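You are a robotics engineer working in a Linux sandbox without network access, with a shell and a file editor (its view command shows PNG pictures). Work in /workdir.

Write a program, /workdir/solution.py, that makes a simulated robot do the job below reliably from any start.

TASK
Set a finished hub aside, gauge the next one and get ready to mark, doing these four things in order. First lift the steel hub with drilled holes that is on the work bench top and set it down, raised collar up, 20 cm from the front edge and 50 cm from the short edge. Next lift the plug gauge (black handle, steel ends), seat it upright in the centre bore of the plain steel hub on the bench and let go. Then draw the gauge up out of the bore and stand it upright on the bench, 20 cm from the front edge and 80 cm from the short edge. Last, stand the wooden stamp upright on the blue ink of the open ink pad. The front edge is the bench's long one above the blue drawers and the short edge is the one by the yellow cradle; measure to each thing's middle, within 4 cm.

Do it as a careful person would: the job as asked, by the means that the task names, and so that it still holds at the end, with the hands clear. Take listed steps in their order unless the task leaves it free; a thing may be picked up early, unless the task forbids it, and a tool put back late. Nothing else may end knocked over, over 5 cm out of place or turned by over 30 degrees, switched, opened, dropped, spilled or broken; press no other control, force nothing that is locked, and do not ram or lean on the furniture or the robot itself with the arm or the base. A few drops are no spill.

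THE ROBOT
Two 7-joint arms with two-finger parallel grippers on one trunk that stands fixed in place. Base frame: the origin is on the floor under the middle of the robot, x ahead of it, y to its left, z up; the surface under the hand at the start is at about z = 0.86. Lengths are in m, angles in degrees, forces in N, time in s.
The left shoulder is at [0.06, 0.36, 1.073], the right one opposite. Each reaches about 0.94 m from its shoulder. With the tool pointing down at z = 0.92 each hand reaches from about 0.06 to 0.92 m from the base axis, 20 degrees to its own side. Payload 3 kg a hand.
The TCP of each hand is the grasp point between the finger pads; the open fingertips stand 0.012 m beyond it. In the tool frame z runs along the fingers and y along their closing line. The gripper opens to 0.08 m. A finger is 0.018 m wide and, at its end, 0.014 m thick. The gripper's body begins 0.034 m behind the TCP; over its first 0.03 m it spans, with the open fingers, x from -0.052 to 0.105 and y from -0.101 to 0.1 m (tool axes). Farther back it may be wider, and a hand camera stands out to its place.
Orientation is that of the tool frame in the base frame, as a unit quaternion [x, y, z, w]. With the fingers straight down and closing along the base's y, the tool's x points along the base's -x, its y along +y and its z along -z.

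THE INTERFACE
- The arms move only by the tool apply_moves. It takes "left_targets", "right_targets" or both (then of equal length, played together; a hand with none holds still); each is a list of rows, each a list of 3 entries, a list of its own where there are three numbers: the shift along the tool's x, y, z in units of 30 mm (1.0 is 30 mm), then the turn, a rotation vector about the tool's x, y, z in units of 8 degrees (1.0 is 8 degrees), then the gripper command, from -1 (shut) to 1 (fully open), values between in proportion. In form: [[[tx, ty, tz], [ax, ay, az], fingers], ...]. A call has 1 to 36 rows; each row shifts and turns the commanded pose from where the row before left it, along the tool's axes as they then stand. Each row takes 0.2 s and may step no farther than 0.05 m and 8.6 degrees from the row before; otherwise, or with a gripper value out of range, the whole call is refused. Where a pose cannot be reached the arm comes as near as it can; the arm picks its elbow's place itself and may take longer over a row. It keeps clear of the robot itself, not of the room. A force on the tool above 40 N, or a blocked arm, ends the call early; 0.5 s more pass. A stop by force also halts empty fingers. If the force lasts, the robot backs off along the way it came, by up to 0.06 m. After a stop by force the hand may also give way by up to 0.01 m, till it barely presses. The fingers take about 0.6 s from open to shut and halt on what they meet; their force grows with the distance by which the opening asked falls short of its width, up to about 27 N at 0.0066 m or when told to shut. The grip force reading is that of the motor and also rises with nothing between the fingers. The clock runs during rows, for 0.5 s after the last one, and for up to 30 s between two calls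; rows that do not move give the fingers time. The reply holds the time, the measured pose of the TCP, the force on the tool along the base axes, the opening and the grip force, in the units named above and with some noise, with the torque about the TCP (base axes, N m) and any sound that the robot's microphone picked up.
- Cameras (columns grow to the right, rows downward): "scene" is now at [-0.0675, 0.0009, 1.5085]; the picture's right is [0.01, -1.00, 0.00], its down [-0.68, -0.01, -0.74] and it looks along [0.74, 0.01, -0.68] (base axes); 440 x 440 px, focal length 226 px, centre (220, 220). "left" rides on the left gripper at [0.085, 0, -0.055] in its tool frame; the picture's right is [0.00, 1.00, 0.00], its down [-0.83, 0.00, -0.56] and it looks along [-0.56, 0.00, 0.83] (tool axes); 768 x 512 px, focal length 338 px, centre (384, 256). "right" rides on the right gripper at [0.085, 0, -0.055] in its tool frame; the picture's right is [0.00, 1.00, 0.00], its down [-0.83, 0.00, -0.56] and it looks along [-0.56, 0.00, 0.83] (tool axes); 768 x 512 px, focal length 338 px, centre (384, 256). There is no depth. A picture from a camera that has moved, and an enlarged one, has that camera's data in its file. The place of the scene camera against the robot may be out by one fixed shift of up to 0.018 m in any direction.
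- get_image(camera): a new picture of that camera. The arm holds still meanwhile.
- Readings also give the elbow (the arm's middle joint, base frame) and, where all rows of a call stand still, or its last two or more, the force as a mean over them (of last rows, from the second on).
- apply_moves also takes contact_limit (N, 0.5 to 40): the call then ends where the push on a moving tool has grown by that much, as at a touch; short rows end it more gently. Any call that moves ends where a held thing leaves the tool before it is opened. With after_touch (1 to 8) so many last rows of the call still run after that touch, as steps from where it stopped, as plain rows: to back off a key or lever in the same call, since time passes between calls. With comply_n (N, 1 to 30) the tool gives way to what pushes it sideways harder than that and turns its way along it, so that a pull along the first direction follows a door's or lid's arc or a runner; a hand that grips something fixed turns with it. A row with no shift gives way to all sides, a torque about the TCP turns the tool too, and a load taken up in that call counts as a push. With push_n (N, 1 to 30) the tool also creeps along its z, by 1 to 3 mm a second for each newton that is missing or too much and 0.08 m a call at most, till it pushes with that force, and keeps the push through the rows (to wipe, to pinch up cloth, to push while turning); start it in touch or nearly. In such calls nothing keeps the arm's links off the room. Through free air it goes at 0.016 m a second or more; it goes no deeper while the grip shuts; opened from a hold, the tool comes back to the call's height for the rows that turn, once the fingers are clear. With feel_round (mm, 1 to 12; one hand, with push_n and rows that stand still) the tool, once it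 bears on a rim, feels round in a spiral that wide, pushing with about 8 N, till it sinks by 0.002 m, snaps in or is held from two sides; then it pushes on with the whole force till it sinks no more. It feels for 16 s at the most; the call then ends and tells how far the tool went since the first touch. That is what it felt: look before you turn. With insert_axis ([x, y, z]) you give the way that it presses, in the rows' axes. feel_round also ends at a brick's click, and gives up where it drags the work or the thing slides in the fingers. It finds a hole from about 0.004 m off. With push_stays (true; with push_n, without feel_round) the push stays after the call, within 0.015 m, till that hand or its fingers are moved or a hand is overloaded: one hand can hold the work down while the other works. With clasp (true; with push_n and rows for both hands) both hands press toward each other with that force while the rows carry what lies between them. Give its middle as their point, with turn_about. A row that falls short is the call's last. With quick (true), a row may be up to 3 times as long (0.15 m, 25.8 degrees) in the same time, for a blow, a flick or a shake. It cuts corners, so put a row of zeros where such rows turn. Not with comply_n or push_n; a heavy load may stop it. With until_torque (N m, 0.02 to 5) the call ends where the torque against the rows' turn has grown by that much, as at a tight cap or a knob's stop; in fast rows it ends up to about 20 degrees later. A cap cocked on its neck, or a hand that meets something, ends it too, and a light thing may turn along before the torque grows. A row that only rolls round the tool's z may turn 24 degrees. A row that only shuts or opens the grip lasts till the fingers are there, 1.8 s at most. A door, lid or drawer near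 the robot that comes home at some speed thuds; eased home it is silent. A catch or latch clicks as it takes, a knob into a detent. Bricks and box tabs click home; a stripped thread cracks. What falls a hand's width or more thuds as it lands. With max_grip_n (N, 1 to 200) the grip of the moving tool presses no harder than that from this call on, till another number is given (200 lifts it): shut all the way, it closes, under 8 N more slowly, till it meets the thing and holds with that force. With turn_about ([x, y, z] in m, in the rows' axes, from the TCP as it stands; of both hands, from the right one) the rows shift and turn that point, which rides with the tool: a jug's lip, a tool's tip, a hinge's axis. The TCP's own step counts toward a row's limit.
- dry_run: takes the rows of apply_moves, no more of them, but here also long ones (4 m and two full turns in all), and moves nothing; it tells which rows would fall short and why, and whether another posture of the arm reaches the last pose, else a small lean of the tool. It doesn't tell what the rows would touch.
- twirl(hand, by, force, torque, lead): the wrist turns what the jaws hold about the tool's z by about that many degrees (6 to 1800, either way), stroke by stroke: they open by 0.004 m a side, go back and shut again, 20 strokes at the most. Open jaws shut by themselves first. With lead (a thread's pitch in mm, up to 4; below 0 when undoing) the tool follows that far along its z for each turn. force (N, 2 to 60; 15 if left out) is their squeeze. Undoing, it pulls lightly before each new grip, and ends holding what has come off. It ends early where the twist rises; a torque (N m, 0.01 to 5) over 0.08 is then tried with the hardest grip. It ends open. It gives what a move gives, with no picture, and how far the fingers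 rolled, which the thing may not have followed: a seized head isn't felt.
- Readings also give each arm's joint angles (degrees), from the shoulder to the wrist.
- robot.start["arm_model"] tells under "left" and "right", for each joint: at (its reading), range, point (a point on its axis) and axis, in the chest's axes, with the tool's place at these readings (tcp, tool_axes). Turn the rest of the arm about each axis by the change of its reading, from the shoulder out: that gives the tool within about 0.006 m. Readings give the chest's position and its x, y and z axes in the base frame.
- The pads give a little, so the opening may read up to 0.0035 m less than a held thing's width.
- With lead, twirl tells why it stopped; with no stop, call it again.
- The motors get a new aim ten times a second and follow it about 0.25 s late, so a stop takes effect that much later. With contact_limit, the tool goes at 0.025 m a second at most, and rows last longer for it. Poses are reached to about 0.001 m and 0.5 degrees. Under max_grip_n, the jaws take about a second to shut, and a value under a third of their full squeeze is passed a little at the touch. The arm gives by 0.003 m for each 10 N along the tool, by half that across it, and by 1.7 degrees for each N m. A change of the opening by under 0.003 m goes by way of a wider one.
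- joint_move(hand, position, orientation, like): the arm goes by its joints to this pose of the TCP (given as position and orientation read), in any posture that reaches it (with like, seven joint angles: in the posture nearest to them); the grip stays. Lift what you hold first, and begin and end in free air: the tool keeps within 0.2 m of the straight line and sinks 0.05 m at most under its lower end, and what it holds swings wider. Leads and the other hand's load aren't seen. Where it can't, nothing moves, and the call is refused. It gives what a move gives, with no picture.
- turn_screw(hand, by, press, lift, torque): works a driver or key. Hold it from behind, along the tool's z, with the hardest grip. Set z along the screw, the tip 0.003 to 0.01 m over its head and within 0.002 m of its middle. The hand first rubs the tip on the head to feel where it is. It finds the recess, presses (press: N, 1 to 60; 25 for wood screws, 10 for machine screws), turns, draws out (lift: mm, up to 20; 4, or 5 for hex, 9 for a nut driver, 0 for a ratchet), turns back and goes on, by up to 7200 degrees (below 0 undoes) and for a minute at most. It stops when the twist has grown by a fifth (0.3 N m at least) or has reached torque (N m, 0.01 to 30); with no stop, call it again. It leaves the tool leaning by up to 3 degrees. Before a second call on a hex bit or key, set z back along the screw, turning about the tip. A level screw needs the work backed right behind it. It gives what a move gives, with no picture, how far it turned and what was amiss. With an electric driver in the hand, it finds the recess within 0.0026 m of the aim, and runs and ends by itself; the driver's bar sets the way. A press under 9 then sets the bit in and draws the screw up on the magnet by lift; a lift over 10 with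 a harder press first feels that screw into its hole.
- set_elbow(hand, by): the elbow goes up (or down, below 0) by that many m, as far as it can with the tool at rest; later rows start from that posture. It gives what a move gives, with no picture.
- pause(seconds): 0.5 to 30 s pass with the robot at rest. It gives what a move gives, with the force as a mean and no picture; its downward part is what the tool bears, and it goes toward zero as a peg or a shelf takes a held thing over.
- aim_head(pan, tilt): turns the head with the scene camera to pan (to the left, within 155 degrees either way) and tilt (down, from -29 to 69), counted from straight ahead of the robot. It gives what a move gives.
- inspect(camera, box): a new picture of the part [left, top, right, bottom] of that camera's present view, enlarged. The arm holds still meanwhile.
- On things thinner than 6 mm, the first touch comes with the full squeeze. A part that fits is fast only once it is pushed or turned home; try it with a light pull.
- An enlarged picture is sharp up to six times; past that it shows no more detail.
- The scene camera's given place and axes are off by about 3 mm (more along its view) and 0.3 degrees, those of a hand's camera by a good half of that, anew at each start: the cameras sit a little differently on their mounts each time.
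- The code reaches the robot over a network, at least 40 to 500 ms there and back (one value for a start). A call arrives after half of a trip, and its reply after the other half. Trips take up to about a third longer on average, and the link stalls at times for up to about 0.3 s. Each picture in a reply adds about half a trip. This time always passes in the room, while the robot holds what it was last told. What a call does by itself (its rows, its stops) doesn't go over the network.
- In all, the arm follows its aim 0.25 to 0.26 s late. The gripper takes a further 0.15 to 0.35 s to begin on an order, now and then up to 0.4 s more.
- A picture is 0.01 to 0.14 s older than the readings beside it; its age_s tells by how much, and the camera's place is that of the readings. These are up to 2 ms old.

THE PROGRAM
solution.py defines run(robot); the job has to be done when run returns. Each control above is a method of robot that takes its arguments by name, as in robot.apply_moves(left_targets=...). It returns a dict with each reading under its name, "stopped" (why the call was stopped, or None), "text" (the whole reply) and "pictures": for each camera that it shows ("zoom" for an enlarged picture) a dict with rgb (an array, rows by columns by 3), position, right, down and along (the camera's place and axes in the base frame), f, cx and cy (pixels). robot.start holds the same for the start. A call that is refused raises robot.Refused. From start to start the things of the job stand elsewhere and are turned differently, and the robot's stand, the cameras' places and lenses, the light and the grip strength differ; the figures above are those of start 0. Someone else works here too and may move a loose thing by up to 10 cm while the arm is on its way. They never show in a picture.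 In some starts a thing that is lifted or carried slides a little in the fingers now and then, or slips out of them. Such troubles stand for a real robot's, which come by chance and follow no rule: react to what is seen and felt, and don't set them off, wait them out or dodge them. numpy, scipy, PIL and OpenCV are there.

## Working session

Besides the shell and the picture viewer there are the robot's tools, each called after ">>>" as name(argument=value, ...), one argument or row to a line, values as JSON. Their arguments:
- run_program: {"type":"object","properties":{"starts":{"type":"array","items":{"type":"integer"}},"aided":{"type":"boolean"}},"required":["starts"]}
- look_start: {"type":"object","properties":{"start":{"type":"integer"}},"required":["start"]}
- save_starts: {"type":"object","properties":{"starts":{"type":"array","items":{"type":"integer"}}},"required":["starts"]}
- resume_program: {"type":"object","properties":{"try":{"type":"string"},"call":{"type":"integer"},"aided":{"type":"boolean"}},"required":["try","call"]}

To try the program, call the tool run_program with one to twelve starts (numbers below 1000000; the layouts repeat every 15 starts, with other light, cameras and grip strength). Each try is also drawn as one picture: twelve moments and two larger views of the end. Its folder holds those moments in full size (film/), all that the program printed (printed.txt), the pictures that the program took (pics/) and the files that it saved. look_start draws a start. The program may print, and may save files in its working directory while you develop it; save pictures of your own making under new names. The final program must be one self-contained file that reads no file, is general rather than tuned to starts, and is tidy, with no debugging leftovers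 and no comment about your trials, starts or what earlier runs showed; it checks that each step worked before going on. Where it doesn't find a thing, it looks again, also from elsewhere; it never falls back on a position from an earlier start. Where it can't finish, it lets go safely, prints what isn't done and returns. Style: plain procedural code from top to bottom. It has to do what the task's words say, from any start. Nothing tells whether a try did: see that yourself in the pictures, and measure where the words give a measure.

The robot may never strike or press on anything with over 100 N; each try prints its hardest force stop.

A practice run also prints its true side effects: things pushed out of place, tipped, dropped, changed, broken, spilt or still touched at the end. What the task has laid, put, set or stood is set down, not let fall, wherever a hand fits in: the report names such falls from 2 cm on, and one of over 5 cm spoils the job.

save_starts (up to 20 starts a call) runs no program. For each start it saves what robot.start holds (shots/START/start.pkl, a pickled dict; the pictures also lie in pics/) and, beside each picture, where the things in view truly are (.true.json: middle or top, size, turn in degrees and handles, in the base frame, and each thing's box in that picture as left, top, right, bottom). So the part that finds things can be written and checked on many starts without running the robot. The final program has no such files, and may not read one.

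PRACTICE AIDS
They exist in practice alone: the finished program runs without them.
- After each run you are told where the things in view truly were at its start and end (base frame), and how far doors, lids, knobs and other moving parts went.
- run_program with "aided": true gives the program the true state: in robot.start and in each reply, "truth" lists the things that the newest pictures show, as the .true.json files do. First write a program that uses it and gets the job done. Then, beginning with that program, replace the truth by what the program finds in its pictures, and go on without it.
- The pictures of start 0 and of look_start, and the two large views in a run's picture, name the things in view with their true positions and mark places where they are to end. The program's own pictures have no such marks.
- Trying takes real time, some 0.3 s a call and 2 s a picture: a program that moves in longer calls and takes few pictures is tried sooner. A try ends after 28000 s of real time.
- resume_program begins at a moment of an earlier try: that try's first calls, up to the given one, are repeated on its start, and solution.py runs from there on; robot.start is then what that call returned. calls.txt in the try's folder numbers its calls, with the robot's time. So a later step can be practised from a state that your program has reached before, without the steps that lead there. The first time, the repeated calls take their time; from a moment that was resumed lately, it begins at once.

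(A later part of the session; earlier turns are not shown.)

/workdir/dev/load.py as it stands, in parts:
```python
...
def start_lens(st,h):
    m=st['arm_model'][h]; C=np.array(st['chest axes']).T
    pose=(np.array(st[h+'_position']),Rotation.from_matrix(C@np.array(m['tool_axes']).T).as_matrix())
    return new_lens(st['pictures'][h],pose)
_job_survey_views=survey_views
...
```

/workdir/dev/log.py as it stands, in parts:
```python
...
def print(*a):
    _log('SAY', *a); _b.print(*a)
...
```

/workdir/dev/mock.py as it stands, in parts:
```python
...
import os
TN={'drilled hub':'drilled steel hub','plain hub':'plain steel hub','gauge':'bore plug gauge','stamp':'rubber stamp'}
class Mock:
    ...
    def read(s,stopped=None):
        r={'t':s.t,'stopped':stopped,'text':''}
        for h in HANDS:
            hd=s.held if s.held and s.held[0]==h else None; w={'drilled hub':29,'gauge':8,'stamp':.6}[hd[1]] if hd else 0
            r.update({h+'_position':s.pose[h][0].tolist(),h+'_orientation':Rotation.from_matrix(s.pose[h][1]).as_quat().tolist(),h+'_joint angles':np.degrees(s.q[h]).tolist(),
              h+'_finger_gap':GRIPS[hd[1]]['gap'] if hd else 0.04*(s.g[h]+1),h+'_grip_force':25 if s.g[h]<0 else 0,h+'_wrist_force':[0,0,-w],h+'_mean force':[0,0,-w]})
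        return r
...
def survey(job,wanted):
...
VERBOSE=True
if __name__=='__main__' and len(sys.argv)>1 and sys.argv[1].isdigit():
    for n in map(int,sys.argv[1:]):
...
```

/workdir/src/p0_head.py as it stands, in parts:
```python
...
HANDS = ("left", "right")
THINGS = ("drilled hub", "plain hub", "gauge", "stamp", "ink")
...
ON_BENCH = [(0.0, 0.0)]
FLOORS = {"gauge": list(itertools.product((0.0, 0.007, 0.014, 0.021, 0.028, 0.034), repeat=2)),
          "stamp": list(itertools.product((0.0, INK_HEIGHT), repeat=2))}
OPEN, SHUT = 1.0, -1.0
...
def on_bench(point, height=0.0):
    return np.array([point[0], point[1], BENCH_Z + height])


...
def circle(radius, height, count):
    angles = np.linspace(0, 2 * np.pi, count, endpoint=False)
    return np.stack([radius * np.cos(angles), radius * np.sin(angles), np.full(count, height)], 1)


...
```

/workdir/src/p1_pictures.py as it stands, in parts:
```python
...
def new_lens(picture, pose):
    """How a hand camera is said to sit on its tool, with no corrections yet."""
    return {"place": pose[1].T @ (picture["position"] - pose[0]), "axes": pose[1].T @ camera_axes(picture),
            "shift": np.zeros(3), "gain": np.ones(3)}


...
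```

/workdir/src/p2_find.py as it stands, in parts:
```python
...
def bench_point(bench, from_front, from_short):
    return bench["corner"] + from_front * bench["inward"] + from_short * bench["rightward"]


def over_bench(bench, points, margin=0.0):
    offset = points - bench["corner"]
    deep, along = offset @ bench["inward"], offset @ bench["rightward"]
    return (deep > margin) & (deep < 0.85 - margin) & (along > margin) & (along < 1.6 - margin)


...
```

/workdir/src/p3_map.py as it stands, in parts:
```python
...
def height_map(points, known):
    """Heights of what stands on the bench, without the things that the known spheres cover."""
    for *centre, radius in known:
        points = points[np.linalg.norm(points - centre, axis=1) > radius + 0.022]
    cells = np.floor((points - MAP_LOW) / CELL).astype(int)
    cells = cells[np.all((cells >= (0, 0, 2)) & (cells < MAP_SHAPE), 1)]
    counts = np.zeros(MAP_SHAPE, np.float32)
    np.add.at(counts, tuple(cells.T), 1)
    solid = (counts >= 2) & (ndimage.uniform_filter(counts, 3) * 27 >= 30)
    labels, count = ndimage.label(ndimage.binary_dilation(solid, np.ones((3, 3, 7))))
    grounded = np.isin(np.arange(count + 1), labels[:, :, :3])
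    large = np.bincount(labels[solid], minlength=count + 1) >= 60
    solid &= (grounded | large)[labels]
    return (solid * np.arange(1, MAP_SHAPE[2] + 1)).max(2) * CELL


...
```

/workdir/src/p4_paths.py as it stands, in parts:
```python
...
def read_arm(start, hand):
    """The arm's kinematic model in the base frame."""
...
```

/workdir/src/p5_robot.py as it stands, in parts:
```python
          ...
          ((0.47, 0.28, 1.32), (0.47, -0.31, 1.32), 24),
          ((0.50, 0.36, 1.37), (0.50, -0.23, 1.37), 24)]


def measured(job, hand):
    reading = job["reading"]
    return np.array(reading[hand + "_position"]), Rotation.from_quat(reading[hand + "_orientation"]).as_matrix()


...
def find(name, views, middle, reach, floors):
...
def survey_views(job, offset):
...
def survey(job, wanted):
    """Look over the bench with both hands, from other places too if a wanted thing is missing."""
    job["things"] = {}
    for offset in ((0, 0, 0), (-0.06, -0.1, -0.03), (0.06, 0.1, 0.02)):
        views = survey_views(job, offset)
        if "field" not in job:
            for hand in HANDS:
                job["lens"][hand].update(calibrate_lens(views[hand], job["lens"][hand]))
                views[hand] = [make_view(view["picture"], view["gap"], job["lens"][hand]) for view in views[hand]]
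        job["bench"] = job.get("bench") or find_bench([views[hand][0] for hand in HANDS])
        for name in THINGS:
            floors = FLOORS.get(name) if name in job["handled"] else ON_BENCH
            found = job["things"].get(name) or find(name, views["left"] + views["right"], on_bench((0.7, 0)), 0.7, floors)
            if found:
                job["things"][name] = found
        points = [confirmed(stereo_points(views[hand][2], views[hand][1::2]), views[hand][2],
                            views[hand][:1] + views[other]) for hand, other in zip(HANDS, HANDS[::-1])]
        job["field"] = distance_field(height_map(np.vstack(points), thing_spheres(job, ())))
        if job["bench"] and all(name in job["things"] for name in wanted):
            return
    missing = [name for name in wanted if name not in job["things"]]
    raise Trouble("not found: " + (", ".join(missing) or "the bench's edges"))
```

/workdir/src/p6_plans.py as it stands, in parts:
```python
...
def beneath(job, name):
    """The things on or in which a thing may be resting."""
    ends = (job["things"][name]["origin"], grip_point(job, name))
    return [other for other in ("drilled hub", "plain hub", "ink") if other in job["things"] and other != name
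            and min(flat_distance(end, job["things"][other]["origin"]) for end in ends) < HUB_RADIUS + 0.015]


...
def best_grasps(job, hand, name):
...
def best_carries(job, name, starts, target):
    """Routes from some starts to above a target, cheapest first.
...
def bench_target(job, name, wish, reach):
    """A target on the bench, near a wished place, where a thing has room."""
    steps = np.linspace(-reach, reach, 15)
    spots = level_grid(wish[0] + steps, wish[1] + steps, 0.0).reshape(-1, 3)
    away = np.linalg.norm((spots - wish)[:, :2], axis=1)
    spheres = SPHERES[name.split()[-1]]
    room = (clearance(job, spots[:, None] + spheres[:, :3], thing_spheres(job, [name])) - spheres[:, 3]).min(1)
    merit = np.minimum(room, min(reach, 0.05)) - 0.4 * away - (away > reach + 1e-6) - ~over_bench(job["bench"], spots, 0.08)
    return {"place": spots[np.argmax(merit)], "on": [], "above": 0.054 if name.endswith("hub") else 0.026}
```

```bash
cd /workdir && cat dev/load.py && cat > dev/t21.py <<'E'
import sys
sys.argv=sys.argv[:1]+['x']+sys.argv[1:]
exec(open('/workdir/dev/mock.py').read())
def newjob(n):
    m=Mock(n); start=m.start
    job = {"robot": m, "reading": start, "held": None, "things": {}, "handled": set(),
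           "grip": dict.fromkeys(HANDS, OPEN), "arms": {hand: read_arm(start, hand) for hand in HANDS}}
    job["aim"] = {hand: (measured(job, hand)[0], job["arms"][hand]["tool"]) for hand in HANDS}
    job["lens"] = {hand: new_lens(start["pictures"][hand], job["aim"][hand]) for hand in HANDS}
    survey(job,THINGS); return job
if __name__=='__main__':
  for n in map(int,sys.argv[2:]):
    job=newjob(n); name='drilled hub'
    print(n,{k:np.round(t['origin'][:2],3).tolist() for k,t in job['things'].items()})
    tg=bench_target(job,name,bench_point(job['bench'],0.2,0.5),0.02); print('wish',bench_point(job['bench'],0.2,0.5),'target',tg, beneath(job,name))
    for h in HANDS:
        g=best_grasps(job,h,name); print(h,len(g),[round(x['cost'],1) for x in g[:8]])
        if g:
            keep=cheapest
            def cheapest(options,costs):
                print('   costs',np.round(np.sort(costs)[:8],1)); return keep(options,costs)
            best_carries(job,name,g[:6],tg); cheapest=keep
    f=job['field']; hm=(f<0).sum(2); img=np.clip(hm*8,0,255).astype(np.uint8); img=cv2.applyColorMap(img,cv2.COLORMAP_JET); img=cv2.resize(img,None,fx=5,fy=5,interpolation=cv2.INTER_NEAREST)
    def px(p): return (int((p[1]+1)/0.01*5),int(p[0]/0.01*5))
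    for k,t in job['things'].items(): cv2.circle(img,px(t['origin']),int({'gauge':.023,'stamp':.03,'ink':.05}.get(k,.095)*500),(255,255,255),1); cv2.putText(img,k,px(t['origin']),0,.4,(255,255,255))
    cv2.circle(img,px(tg['place']),47,(0,255,0),1)
    cv2.imwrite(f'/workdir/dev/m{1 if n==4 else 2}.png',img[::-1,::-1])
E
python3 dev/t21.py 4 13
```

```text
import pickle,glob,numpy as np,cv2,time,sys
np.set_printoptions(precision=4,suppress=True,linewidth=200)
exec(''.join(open(f).read() for f in sorted(glob.glob('/workdir/src/p*.py'))))
def start_lens(st,h):
    m=st['arm_model'][h]; C=np.array(st['chest axes']).T
    pose=(np.array(st[h+'_position']),Rotation.from_matrix(C@np.array(m['tool_axes']).T).as_matrix())
    return new_lens(st['pictures'][h],pose)
_job_survey_views=survey_views
def survey_views(s,cal=True):
    d=pickle.load(open(f'/workdir/data/survey{s}.pkl','rb')); st=pickle.load(open(f'/workdir/shots/{s}/start.pkl','rb'))
    out=[];lens={}
    for h in HANDS:
        V=[v[1] for v in d['views'] if v[0]==h]
        lens[h]=start_lens(st,h)
        lens[h].update(calibrate_lens([make_view(v,0.08,lens[h]) for v in V],lens[h]))
        if not cal: lens[h]['shift']*=0
        out.append([make_view(v,0.08,lens[h]) for v in V])
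    return out,d['truth'],lens
def show(name,ims,cols=2,flip=True):
    ims=[np.clip(i,0,255).astype(np.uint8) for i in ims]
    ims=[np.dstack([i]*3) if i.ndim==2 else i for i in ims]
    if flip: ims=[i[::-1,::-1] for i in ims]
    while len(ims)%cols: ims.append(ims[0]*0)
    cv2.imwrite(f'/workdir/dev/{name}.png',np.vstack([np.hstack(ims[i:i+cols]) for i in range(0,len(ims),cols)])[...,::-1])
def mm(a,b): return np.round((np.array(a[:2])-np.array(b[:2]))*1000,1)
4 {'drilled hub': [0.715, 0.108], 'plain hub': [0.7, -0.249], 'gauge': [0.529, 0.099], 'stamp': [0.421, -0.172], 'ink': [0.6, -0.419]}
wish [0.47 0.27 0.86] target {'place': array([0.47, 0.27, 0.86]), 'on': [], 'above': 0.054} []
left 55 [np.float64(0.8), np.float64(1.0), np.float64(1.2), np.float64(1.6), np.float64(1.6), np.float64(2.0), np.float64(2.2), np.float64(2.2)]
   costs [141.2 141.2 141.2 141.2 141.2 141.2 141.2 141.2]
right 33 [np.float64(1.3), np.float64(1.5), np.float64(1.5), np.float64(1.8), np.float64(2.1), np.float64(2.5), np.float64(2.8), np.float64(2.8)]
   costs [141.9 141.9 141.9 141.9 141.9 141.9 141.9 141.9]
13 {'drilled hub': [0.704, 0.161], 'plain hub': [0.781, -0.256], 'gauge': [0.605, -0.027], 'stamp': [0.618, -0.257], 'ink': [0.362, -0.345]}
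wish [0.47 0.32 0.86] target {'place': array([0.47, 0.32, 0.86]), 'on': [], 'above': 0.054} []
left 55 [np.float64(1.8), np.float64(1.9), np.float64(2.0), np.float64(2.2), np.float64(2.3), np.float64(2.5), np.float64(2.7), np.float64(2.8)]
   costs [216.5 216.5 216.5 216.5 216.5 216.5 216.5 216.5]
right 16 [np.float64(2.8), np.float64(3.1), np.float64(3.1), np.float64(3.6), np.float64(4.1), np.float64(4.5), np.float64(5.1), np.float64(6.0)]
   costs [216.2 216.2 216.2 216.2 216.2 216.2 216.2 216.2]
```

View /workdir/dev/m1.png

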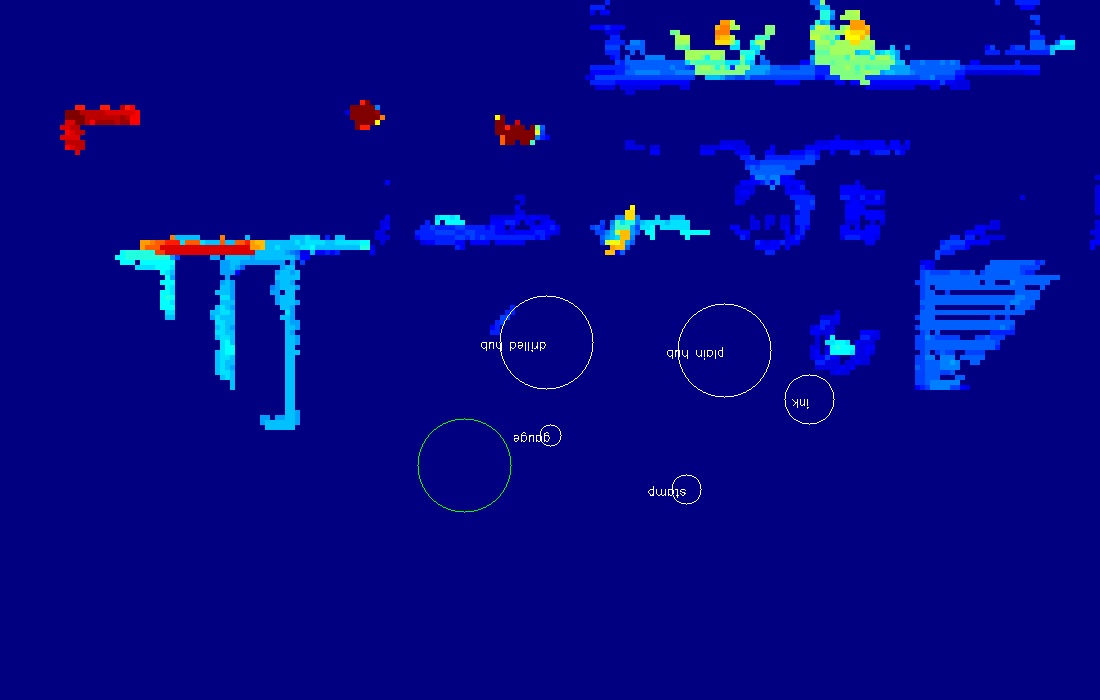

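View /workdir/dev/m2.png

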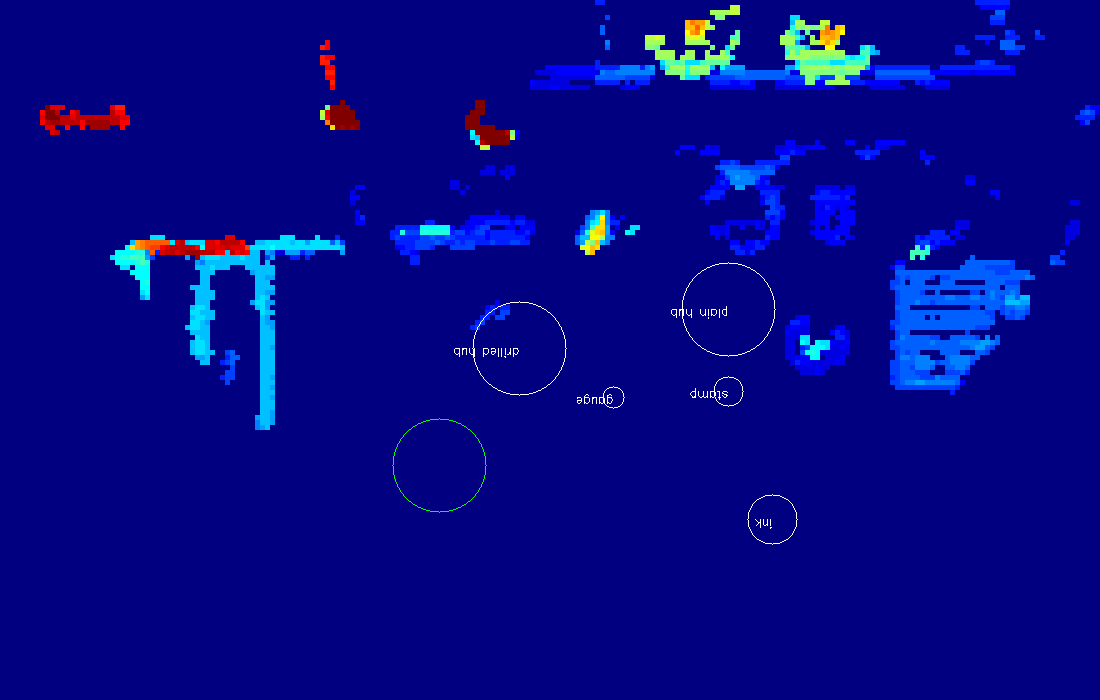

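```bash
cd /workdir && ls shots/4 shots/4/pics shots/13/pics; python3 - <<'E'
import json,glob
for n in (4,13):
    f=sorted(glob.glob(f'/workdir/shots/{n}/pics/*scene*.true.json'))[0]
    for t in json.load(open(f)) if isinstance(json.load(open(f)),list) else json.load(open(f)).get('things',[]): print(n,{k:v for k,v in t.items() if k!='box'})
E
```

```text
shots/13/pics:
000_left.json
000_left.png
000_left.true.json
000_right.json
000_right.png
000_right.true.json
000_scene.json
000_scene.png
000_scene.true.json

shots/4:
pics
start.pkl

shots/4/pics:
000_left.json
000_left.png
000_left.true.json
000_right.json
000_right.png
000_right.true.json
000_scene.json
000_scene.png
000_scene.true.json
4 {'name': 'drilled steel hub', 'centre': [0.715, 0.107, 0.877], 'size': [0.19, 0.19, 0.034], 'yaw': -144.0, 'tilt': 0, 'foot_top_z': [0.86, 0.894]}
4 {'name': 'work bench', 'top': [0.69, -0.3, 0.86], 'size': [1.5, 0.8], 'yaw': -90.0}
4 {'name': 'bore plug gauge', 'centre': [0.529, 0.099, 0.93], 'size': [0.046, 0.046, 0.14], 'yaw': 7.0, 'tilt': 0, 'foot_top_z': [0.86, 1.0]}
4 {'name': 'hub bore', 'top': [0.7, -0.247, 0.86], 'size': [0.046, 0.046], 'yaw': -126.0}
4 {'name': 'rubber stamp', 'centre': [0.421, -0.172, 0.899], 'size': [0.062, 0.032, 0.078], 'yaw': 111.0, 'tilt': 0, 'foot_top_z': [0.86, 0.938], 'handles': [[0.421, -0.172, 0.921]]}
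4 {'name': 'ink pad', 'top': [0.599, -0.42, 0.874], 'size': [0.096, 0.058], 'yaw': 156.0}
4 {'name': 'ink pad', 'centre': [0.584, -0.453, 0.868], 'size': [0.11, 0.144, 0.016], 'yaw': 156.0, 'tilt': 0, 'foot_top_z': [0.86, 0.876]}
4 {'name': 'plain steel hub', 'centre': [0.7, -0.247, 0.877], 'size': [0.19, 0.19, 0.034], 'yaw': -86.0, 'tilt': 0, 'foot_top_z': [0.86, 0.894]}
13 {'name': 'drilled steel hub', 'centre': [0.704, 0.16, 0.877], 'size': [0.19, 0.19, 0.034], 'yaw': 166.0, 'tilt': 0, 'foot_top_z': [0.86, 0.894]}
13 {'name': 'work bench', 'top': [0.69, -0.25, 0.86], 'size': [1.5, 0.8], 'yaw': -90.0}
13 {'name': 'bore plug gauge', 'centre': [0.606, -0.028, 0.93], 'size': [0.046, 0.046, 0.14], 'yaw': 167.0, 'tilt': 0, 'foot_top_z': [0.86, 1.0]}
13 {'name': 'hub bore', 'top': [0.779, -0.257, 0.86], 'size': [0.046, 0.046], 'yaw': -37.0}
13 {'name': 'rubber stamp', 'centre': [0.617, -0.259, 0.899], 'size': [0.062, 0.032, 0.078], 'yaw': 105.0, 'tilt': 0, 'foot_top_z': [0.86, 0.938], 'handles': [[0.617, -0.259, 0.921]]}
13 {'name': 'ink pad', 'top': [0.362, -0.344, 0.874], 'size': [0.096, 0.058], 'yaw': -74.0}
13 {'name': 'ink pad', 'centre': [0.397, -0.334, 0.868], 'size': [0.11, 0.144, 0.016], 'yaw': -74.0, 'tilt': 0, 'foot_top_z': [0.86, 0.876]}
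13 {'name': 'left bench drawer', 'centre': [0.441, 0.25, 0.731], 'handles': [[0.264, 0.25, 0.745]], 'moves': 'slides', 'axis': [-1.0, 0.0, 0.0], 'now': 0.0, 'shut_open': [0.0, 0.34]}
13 {'name': 'plain steel hub', 'centre': [0.779, -0.257, 0.877], 'size': [0.19, 0.19, 0.034], 'yaw': 3.0, 'tilt': 0, 'foot_top_z': [0.86, 0.894]}
13 {'name': 'right bench drawer', 'centre': [0.441, -0.47, 0.731], 'handles': [[0.264, -0.47, 0.745]], 'moves': 'slides', 'axis': [-1.0, 0.0, 0.0], 'now': 0.0, 'shut_open': [0.0, 0.34]}
13 {'name': 'wire brush', 'centre': [0.94, 0.27, 0.88], 'size': [0.266, 0.03, 0.04], 'yaw': -87.0, 'tilt': 0, 'foot_top_z': [0.86, 0.9], 'handles': [[0.936, 0.346, 0.893]]}
```

```bash
cd /workdir && python3 - <<'E'
import re
p='src/p3_map.py'; s=open(p).read()
s=s.replace('''    for *centre, radius in known:
        points = points[np.linalg.norm(points - centre, axis=1) > radius + 0.022]
''','''    for x, y, z, radius in known:
        beside = np.hypot(points[:, 0] - x, points[:, 1] - y) > radius + 0.026
        points = points[beside | (points[:, 2] > z + radius + 0.05)]
''')
open(p,'w').write(s)
p='src/p5_robot.py'; s=open(p).read()
s=s.replace('''          ((0.50, 0.36, 1.37), (0.50, -0.23, 1.37), 24)]
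''','''          ((0.50, 0.36, 1.37), (0.50, -0.23, 1.37), 24)]
SURVEY_OFFSETS = [(0, 0, 0), (-0.05, -0.07, -0.02), (0.04, 0.07, 0.02)]
''')
s=s.replace('''    for offset in ((0, 0, 0), (-0.06, -0.1, -0.03), (0.06, 0.1, 0.02)):
        views = survey_views(job, offset)
''','''    for _ in SURVEY_OFFSETS:
        views = survey_views(job, SURVEY_OFFSETS[job["surveys"] % len(SURVEY_OFFSETS)])
        job["surveys"] += 1
''')
s=s.replace('''        for name in THINGS:
            floors = FLOORS.get(name) if name in job["handled"] else ON_BENCH
            found = job["things"].get(name) or find(name, views["left"] + views["right"], on_bench((0.7, 0)), 0.7, floors)
            if found:
''','''        for name in [name for name in THINGS if name not in job["things"]]:
            floors = FLOORS.get(name) if name in job["handled"] else ON_BENCH
            found = find(name, views["left"] + views["right"], on_bench((0.7, 0)), 0.7, floors)
            if found:
''')
open(p,'w').write(s)
p='src/p7_steps.py'; s=open(p).read()
s=s.replace('''"things": {}, "handled": set(),
''','''"things": {}, "handled": set(), "surveys": 0,
''')
open(p,'w').write(s)
p='src/p6_plans.py'; s=open(p).read()
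s=s.replace('''    merit = np.minimum(room, min(reach, 0.05)) - 0.4 * away - (away > reach + 1e-6) - ~over_bench(job["bench"], spots, 0.08)
''','''    allowed = (away <= reach + 1e-6) & over_bench(job["bench"], spots, 0.08)
    merit = np.minimum(room, min(reach, 0.05)) - 0.4 * away + allowed
''')
open(p,'w').write(s)
s=open('dev/t21.py').read().replace('"handled": set(),','"handled": set(), "surveys": 0,'); open('dev/t21.py','w').write(s)
E
(FRESH=1 python3 dev/mock.py 4 8 0 2 > /tmp/a.txt 2>&1 &  FRESH=1 python3 dev/mock.py 13 10 3 1 > /tmp/b.txt 2>&1; wait); cat /tmp/a.txt /tmp/b.txt
```

```text
start 4
   PLAN drilled hub left cost 0.6 lean 0 spin None
   PLAN gauge right cost 0.0 lean 20 spin None
   PLAN gauge right cost 0.0 lean 20 spin None
   PLAN gauge right cost 0.0 lean 20 spin None
   PLAN stamp right cost 3.2 lean 15 spin None
All four steps are done.
  t 147 calls 59 cpu 115
start 8
   PLAN drilled hub left cost 0.0 lean 0 spin None
   PLAN gauge right cost 0.4 lean 20 spin None
   PLAN gauge right cost 0.4 lean 20 spin None
   PLAN gauge right cost 0.4 lean 20 spin None
   PLAN stamp right cost 0.8 lean 15 spin None
All four steps are done.
  t 144 calls 58 cpu 73
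start 0
   PLAN drilled hub left cost 0.3 lean 0 spin None
   PLAN gauge left cost 0.0 lean 20 spin None
   PLAN gauge left cost 0.0 lean 20 spin None
   PLAN gauge left cost 0.0 lean 20 spin None
   PLAN stamp right cost 1.6 lean 15 spin None
All four steps are done.
  t 136 calls 58 cpu 59
start 2
   PLAN drilled hub left cost 1.5 lean 0 spin None
   PLAN gauge right cost 1.6 lean 30 spin None
   PLAN gauge right cost 1.6 lean 30 spin None
   PLAN gauge right cost 0.0 lean 20 spin None
   PLAN stamp left cost 1.0 lean 15 spin None
All four steps are done.
  t 151 calls 60 cpu 58
start 13
   PLAN drilled hub left cost 0.3 lean 0 spin None
   PLAN gauge right cost 0.0 lean 20 spin None
   PLAN gauge right cost 0.0 lean 20 spin None
   PLAN gauge right cost 0.0 lean 20 spin None
   PLAN stamp left cost 0.0 lean 15 spin None
All four steps are done.
  t 149 calls 60 cpu 107
start 10
   PLAN drilled hub left cost 0.0 lean 0 spin None
   PLAN gauge None
   PLAN gauge left cost 3.8 lean 50 spin None
   PLAN gauge right cost 1.0 lean 20 spin None
   PLAN gauge right cost 0.4 lean 20 spin None
   PLAN stamp right cost 0.7 lean 15 spin None
All four steps are done.
  t 164 calls 68 cpu 76
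start 3
   PLAN drilled hub left cost 0.2 lean 0 spin None
   PLAN gauge left cost 0.0 lean 20 spin None
   PLAN gauge left cost 0.0 lean 20 spin None
   PLAN gauge left cost 0.0 lean 20 spin None
   PLAN stamp right cost 1.5 lean 15 spin None
All four steps are done.
  t 135 calls 58 cpu 64
start 1
   PLAN drilled hub left cost 0.0 lean 0 spin None
   PLAN gauge right cost 0.0 lean 20 spin None
   PLAN gauge right cost 0.0 lean 20 spin None
   PLAN gauge right cost 0.0 lean 20 spin None
   PLAN stamp right cost 0.5 lean 15 spin None
All four steps are done.
  t 132 calls 58 cpu 84
```

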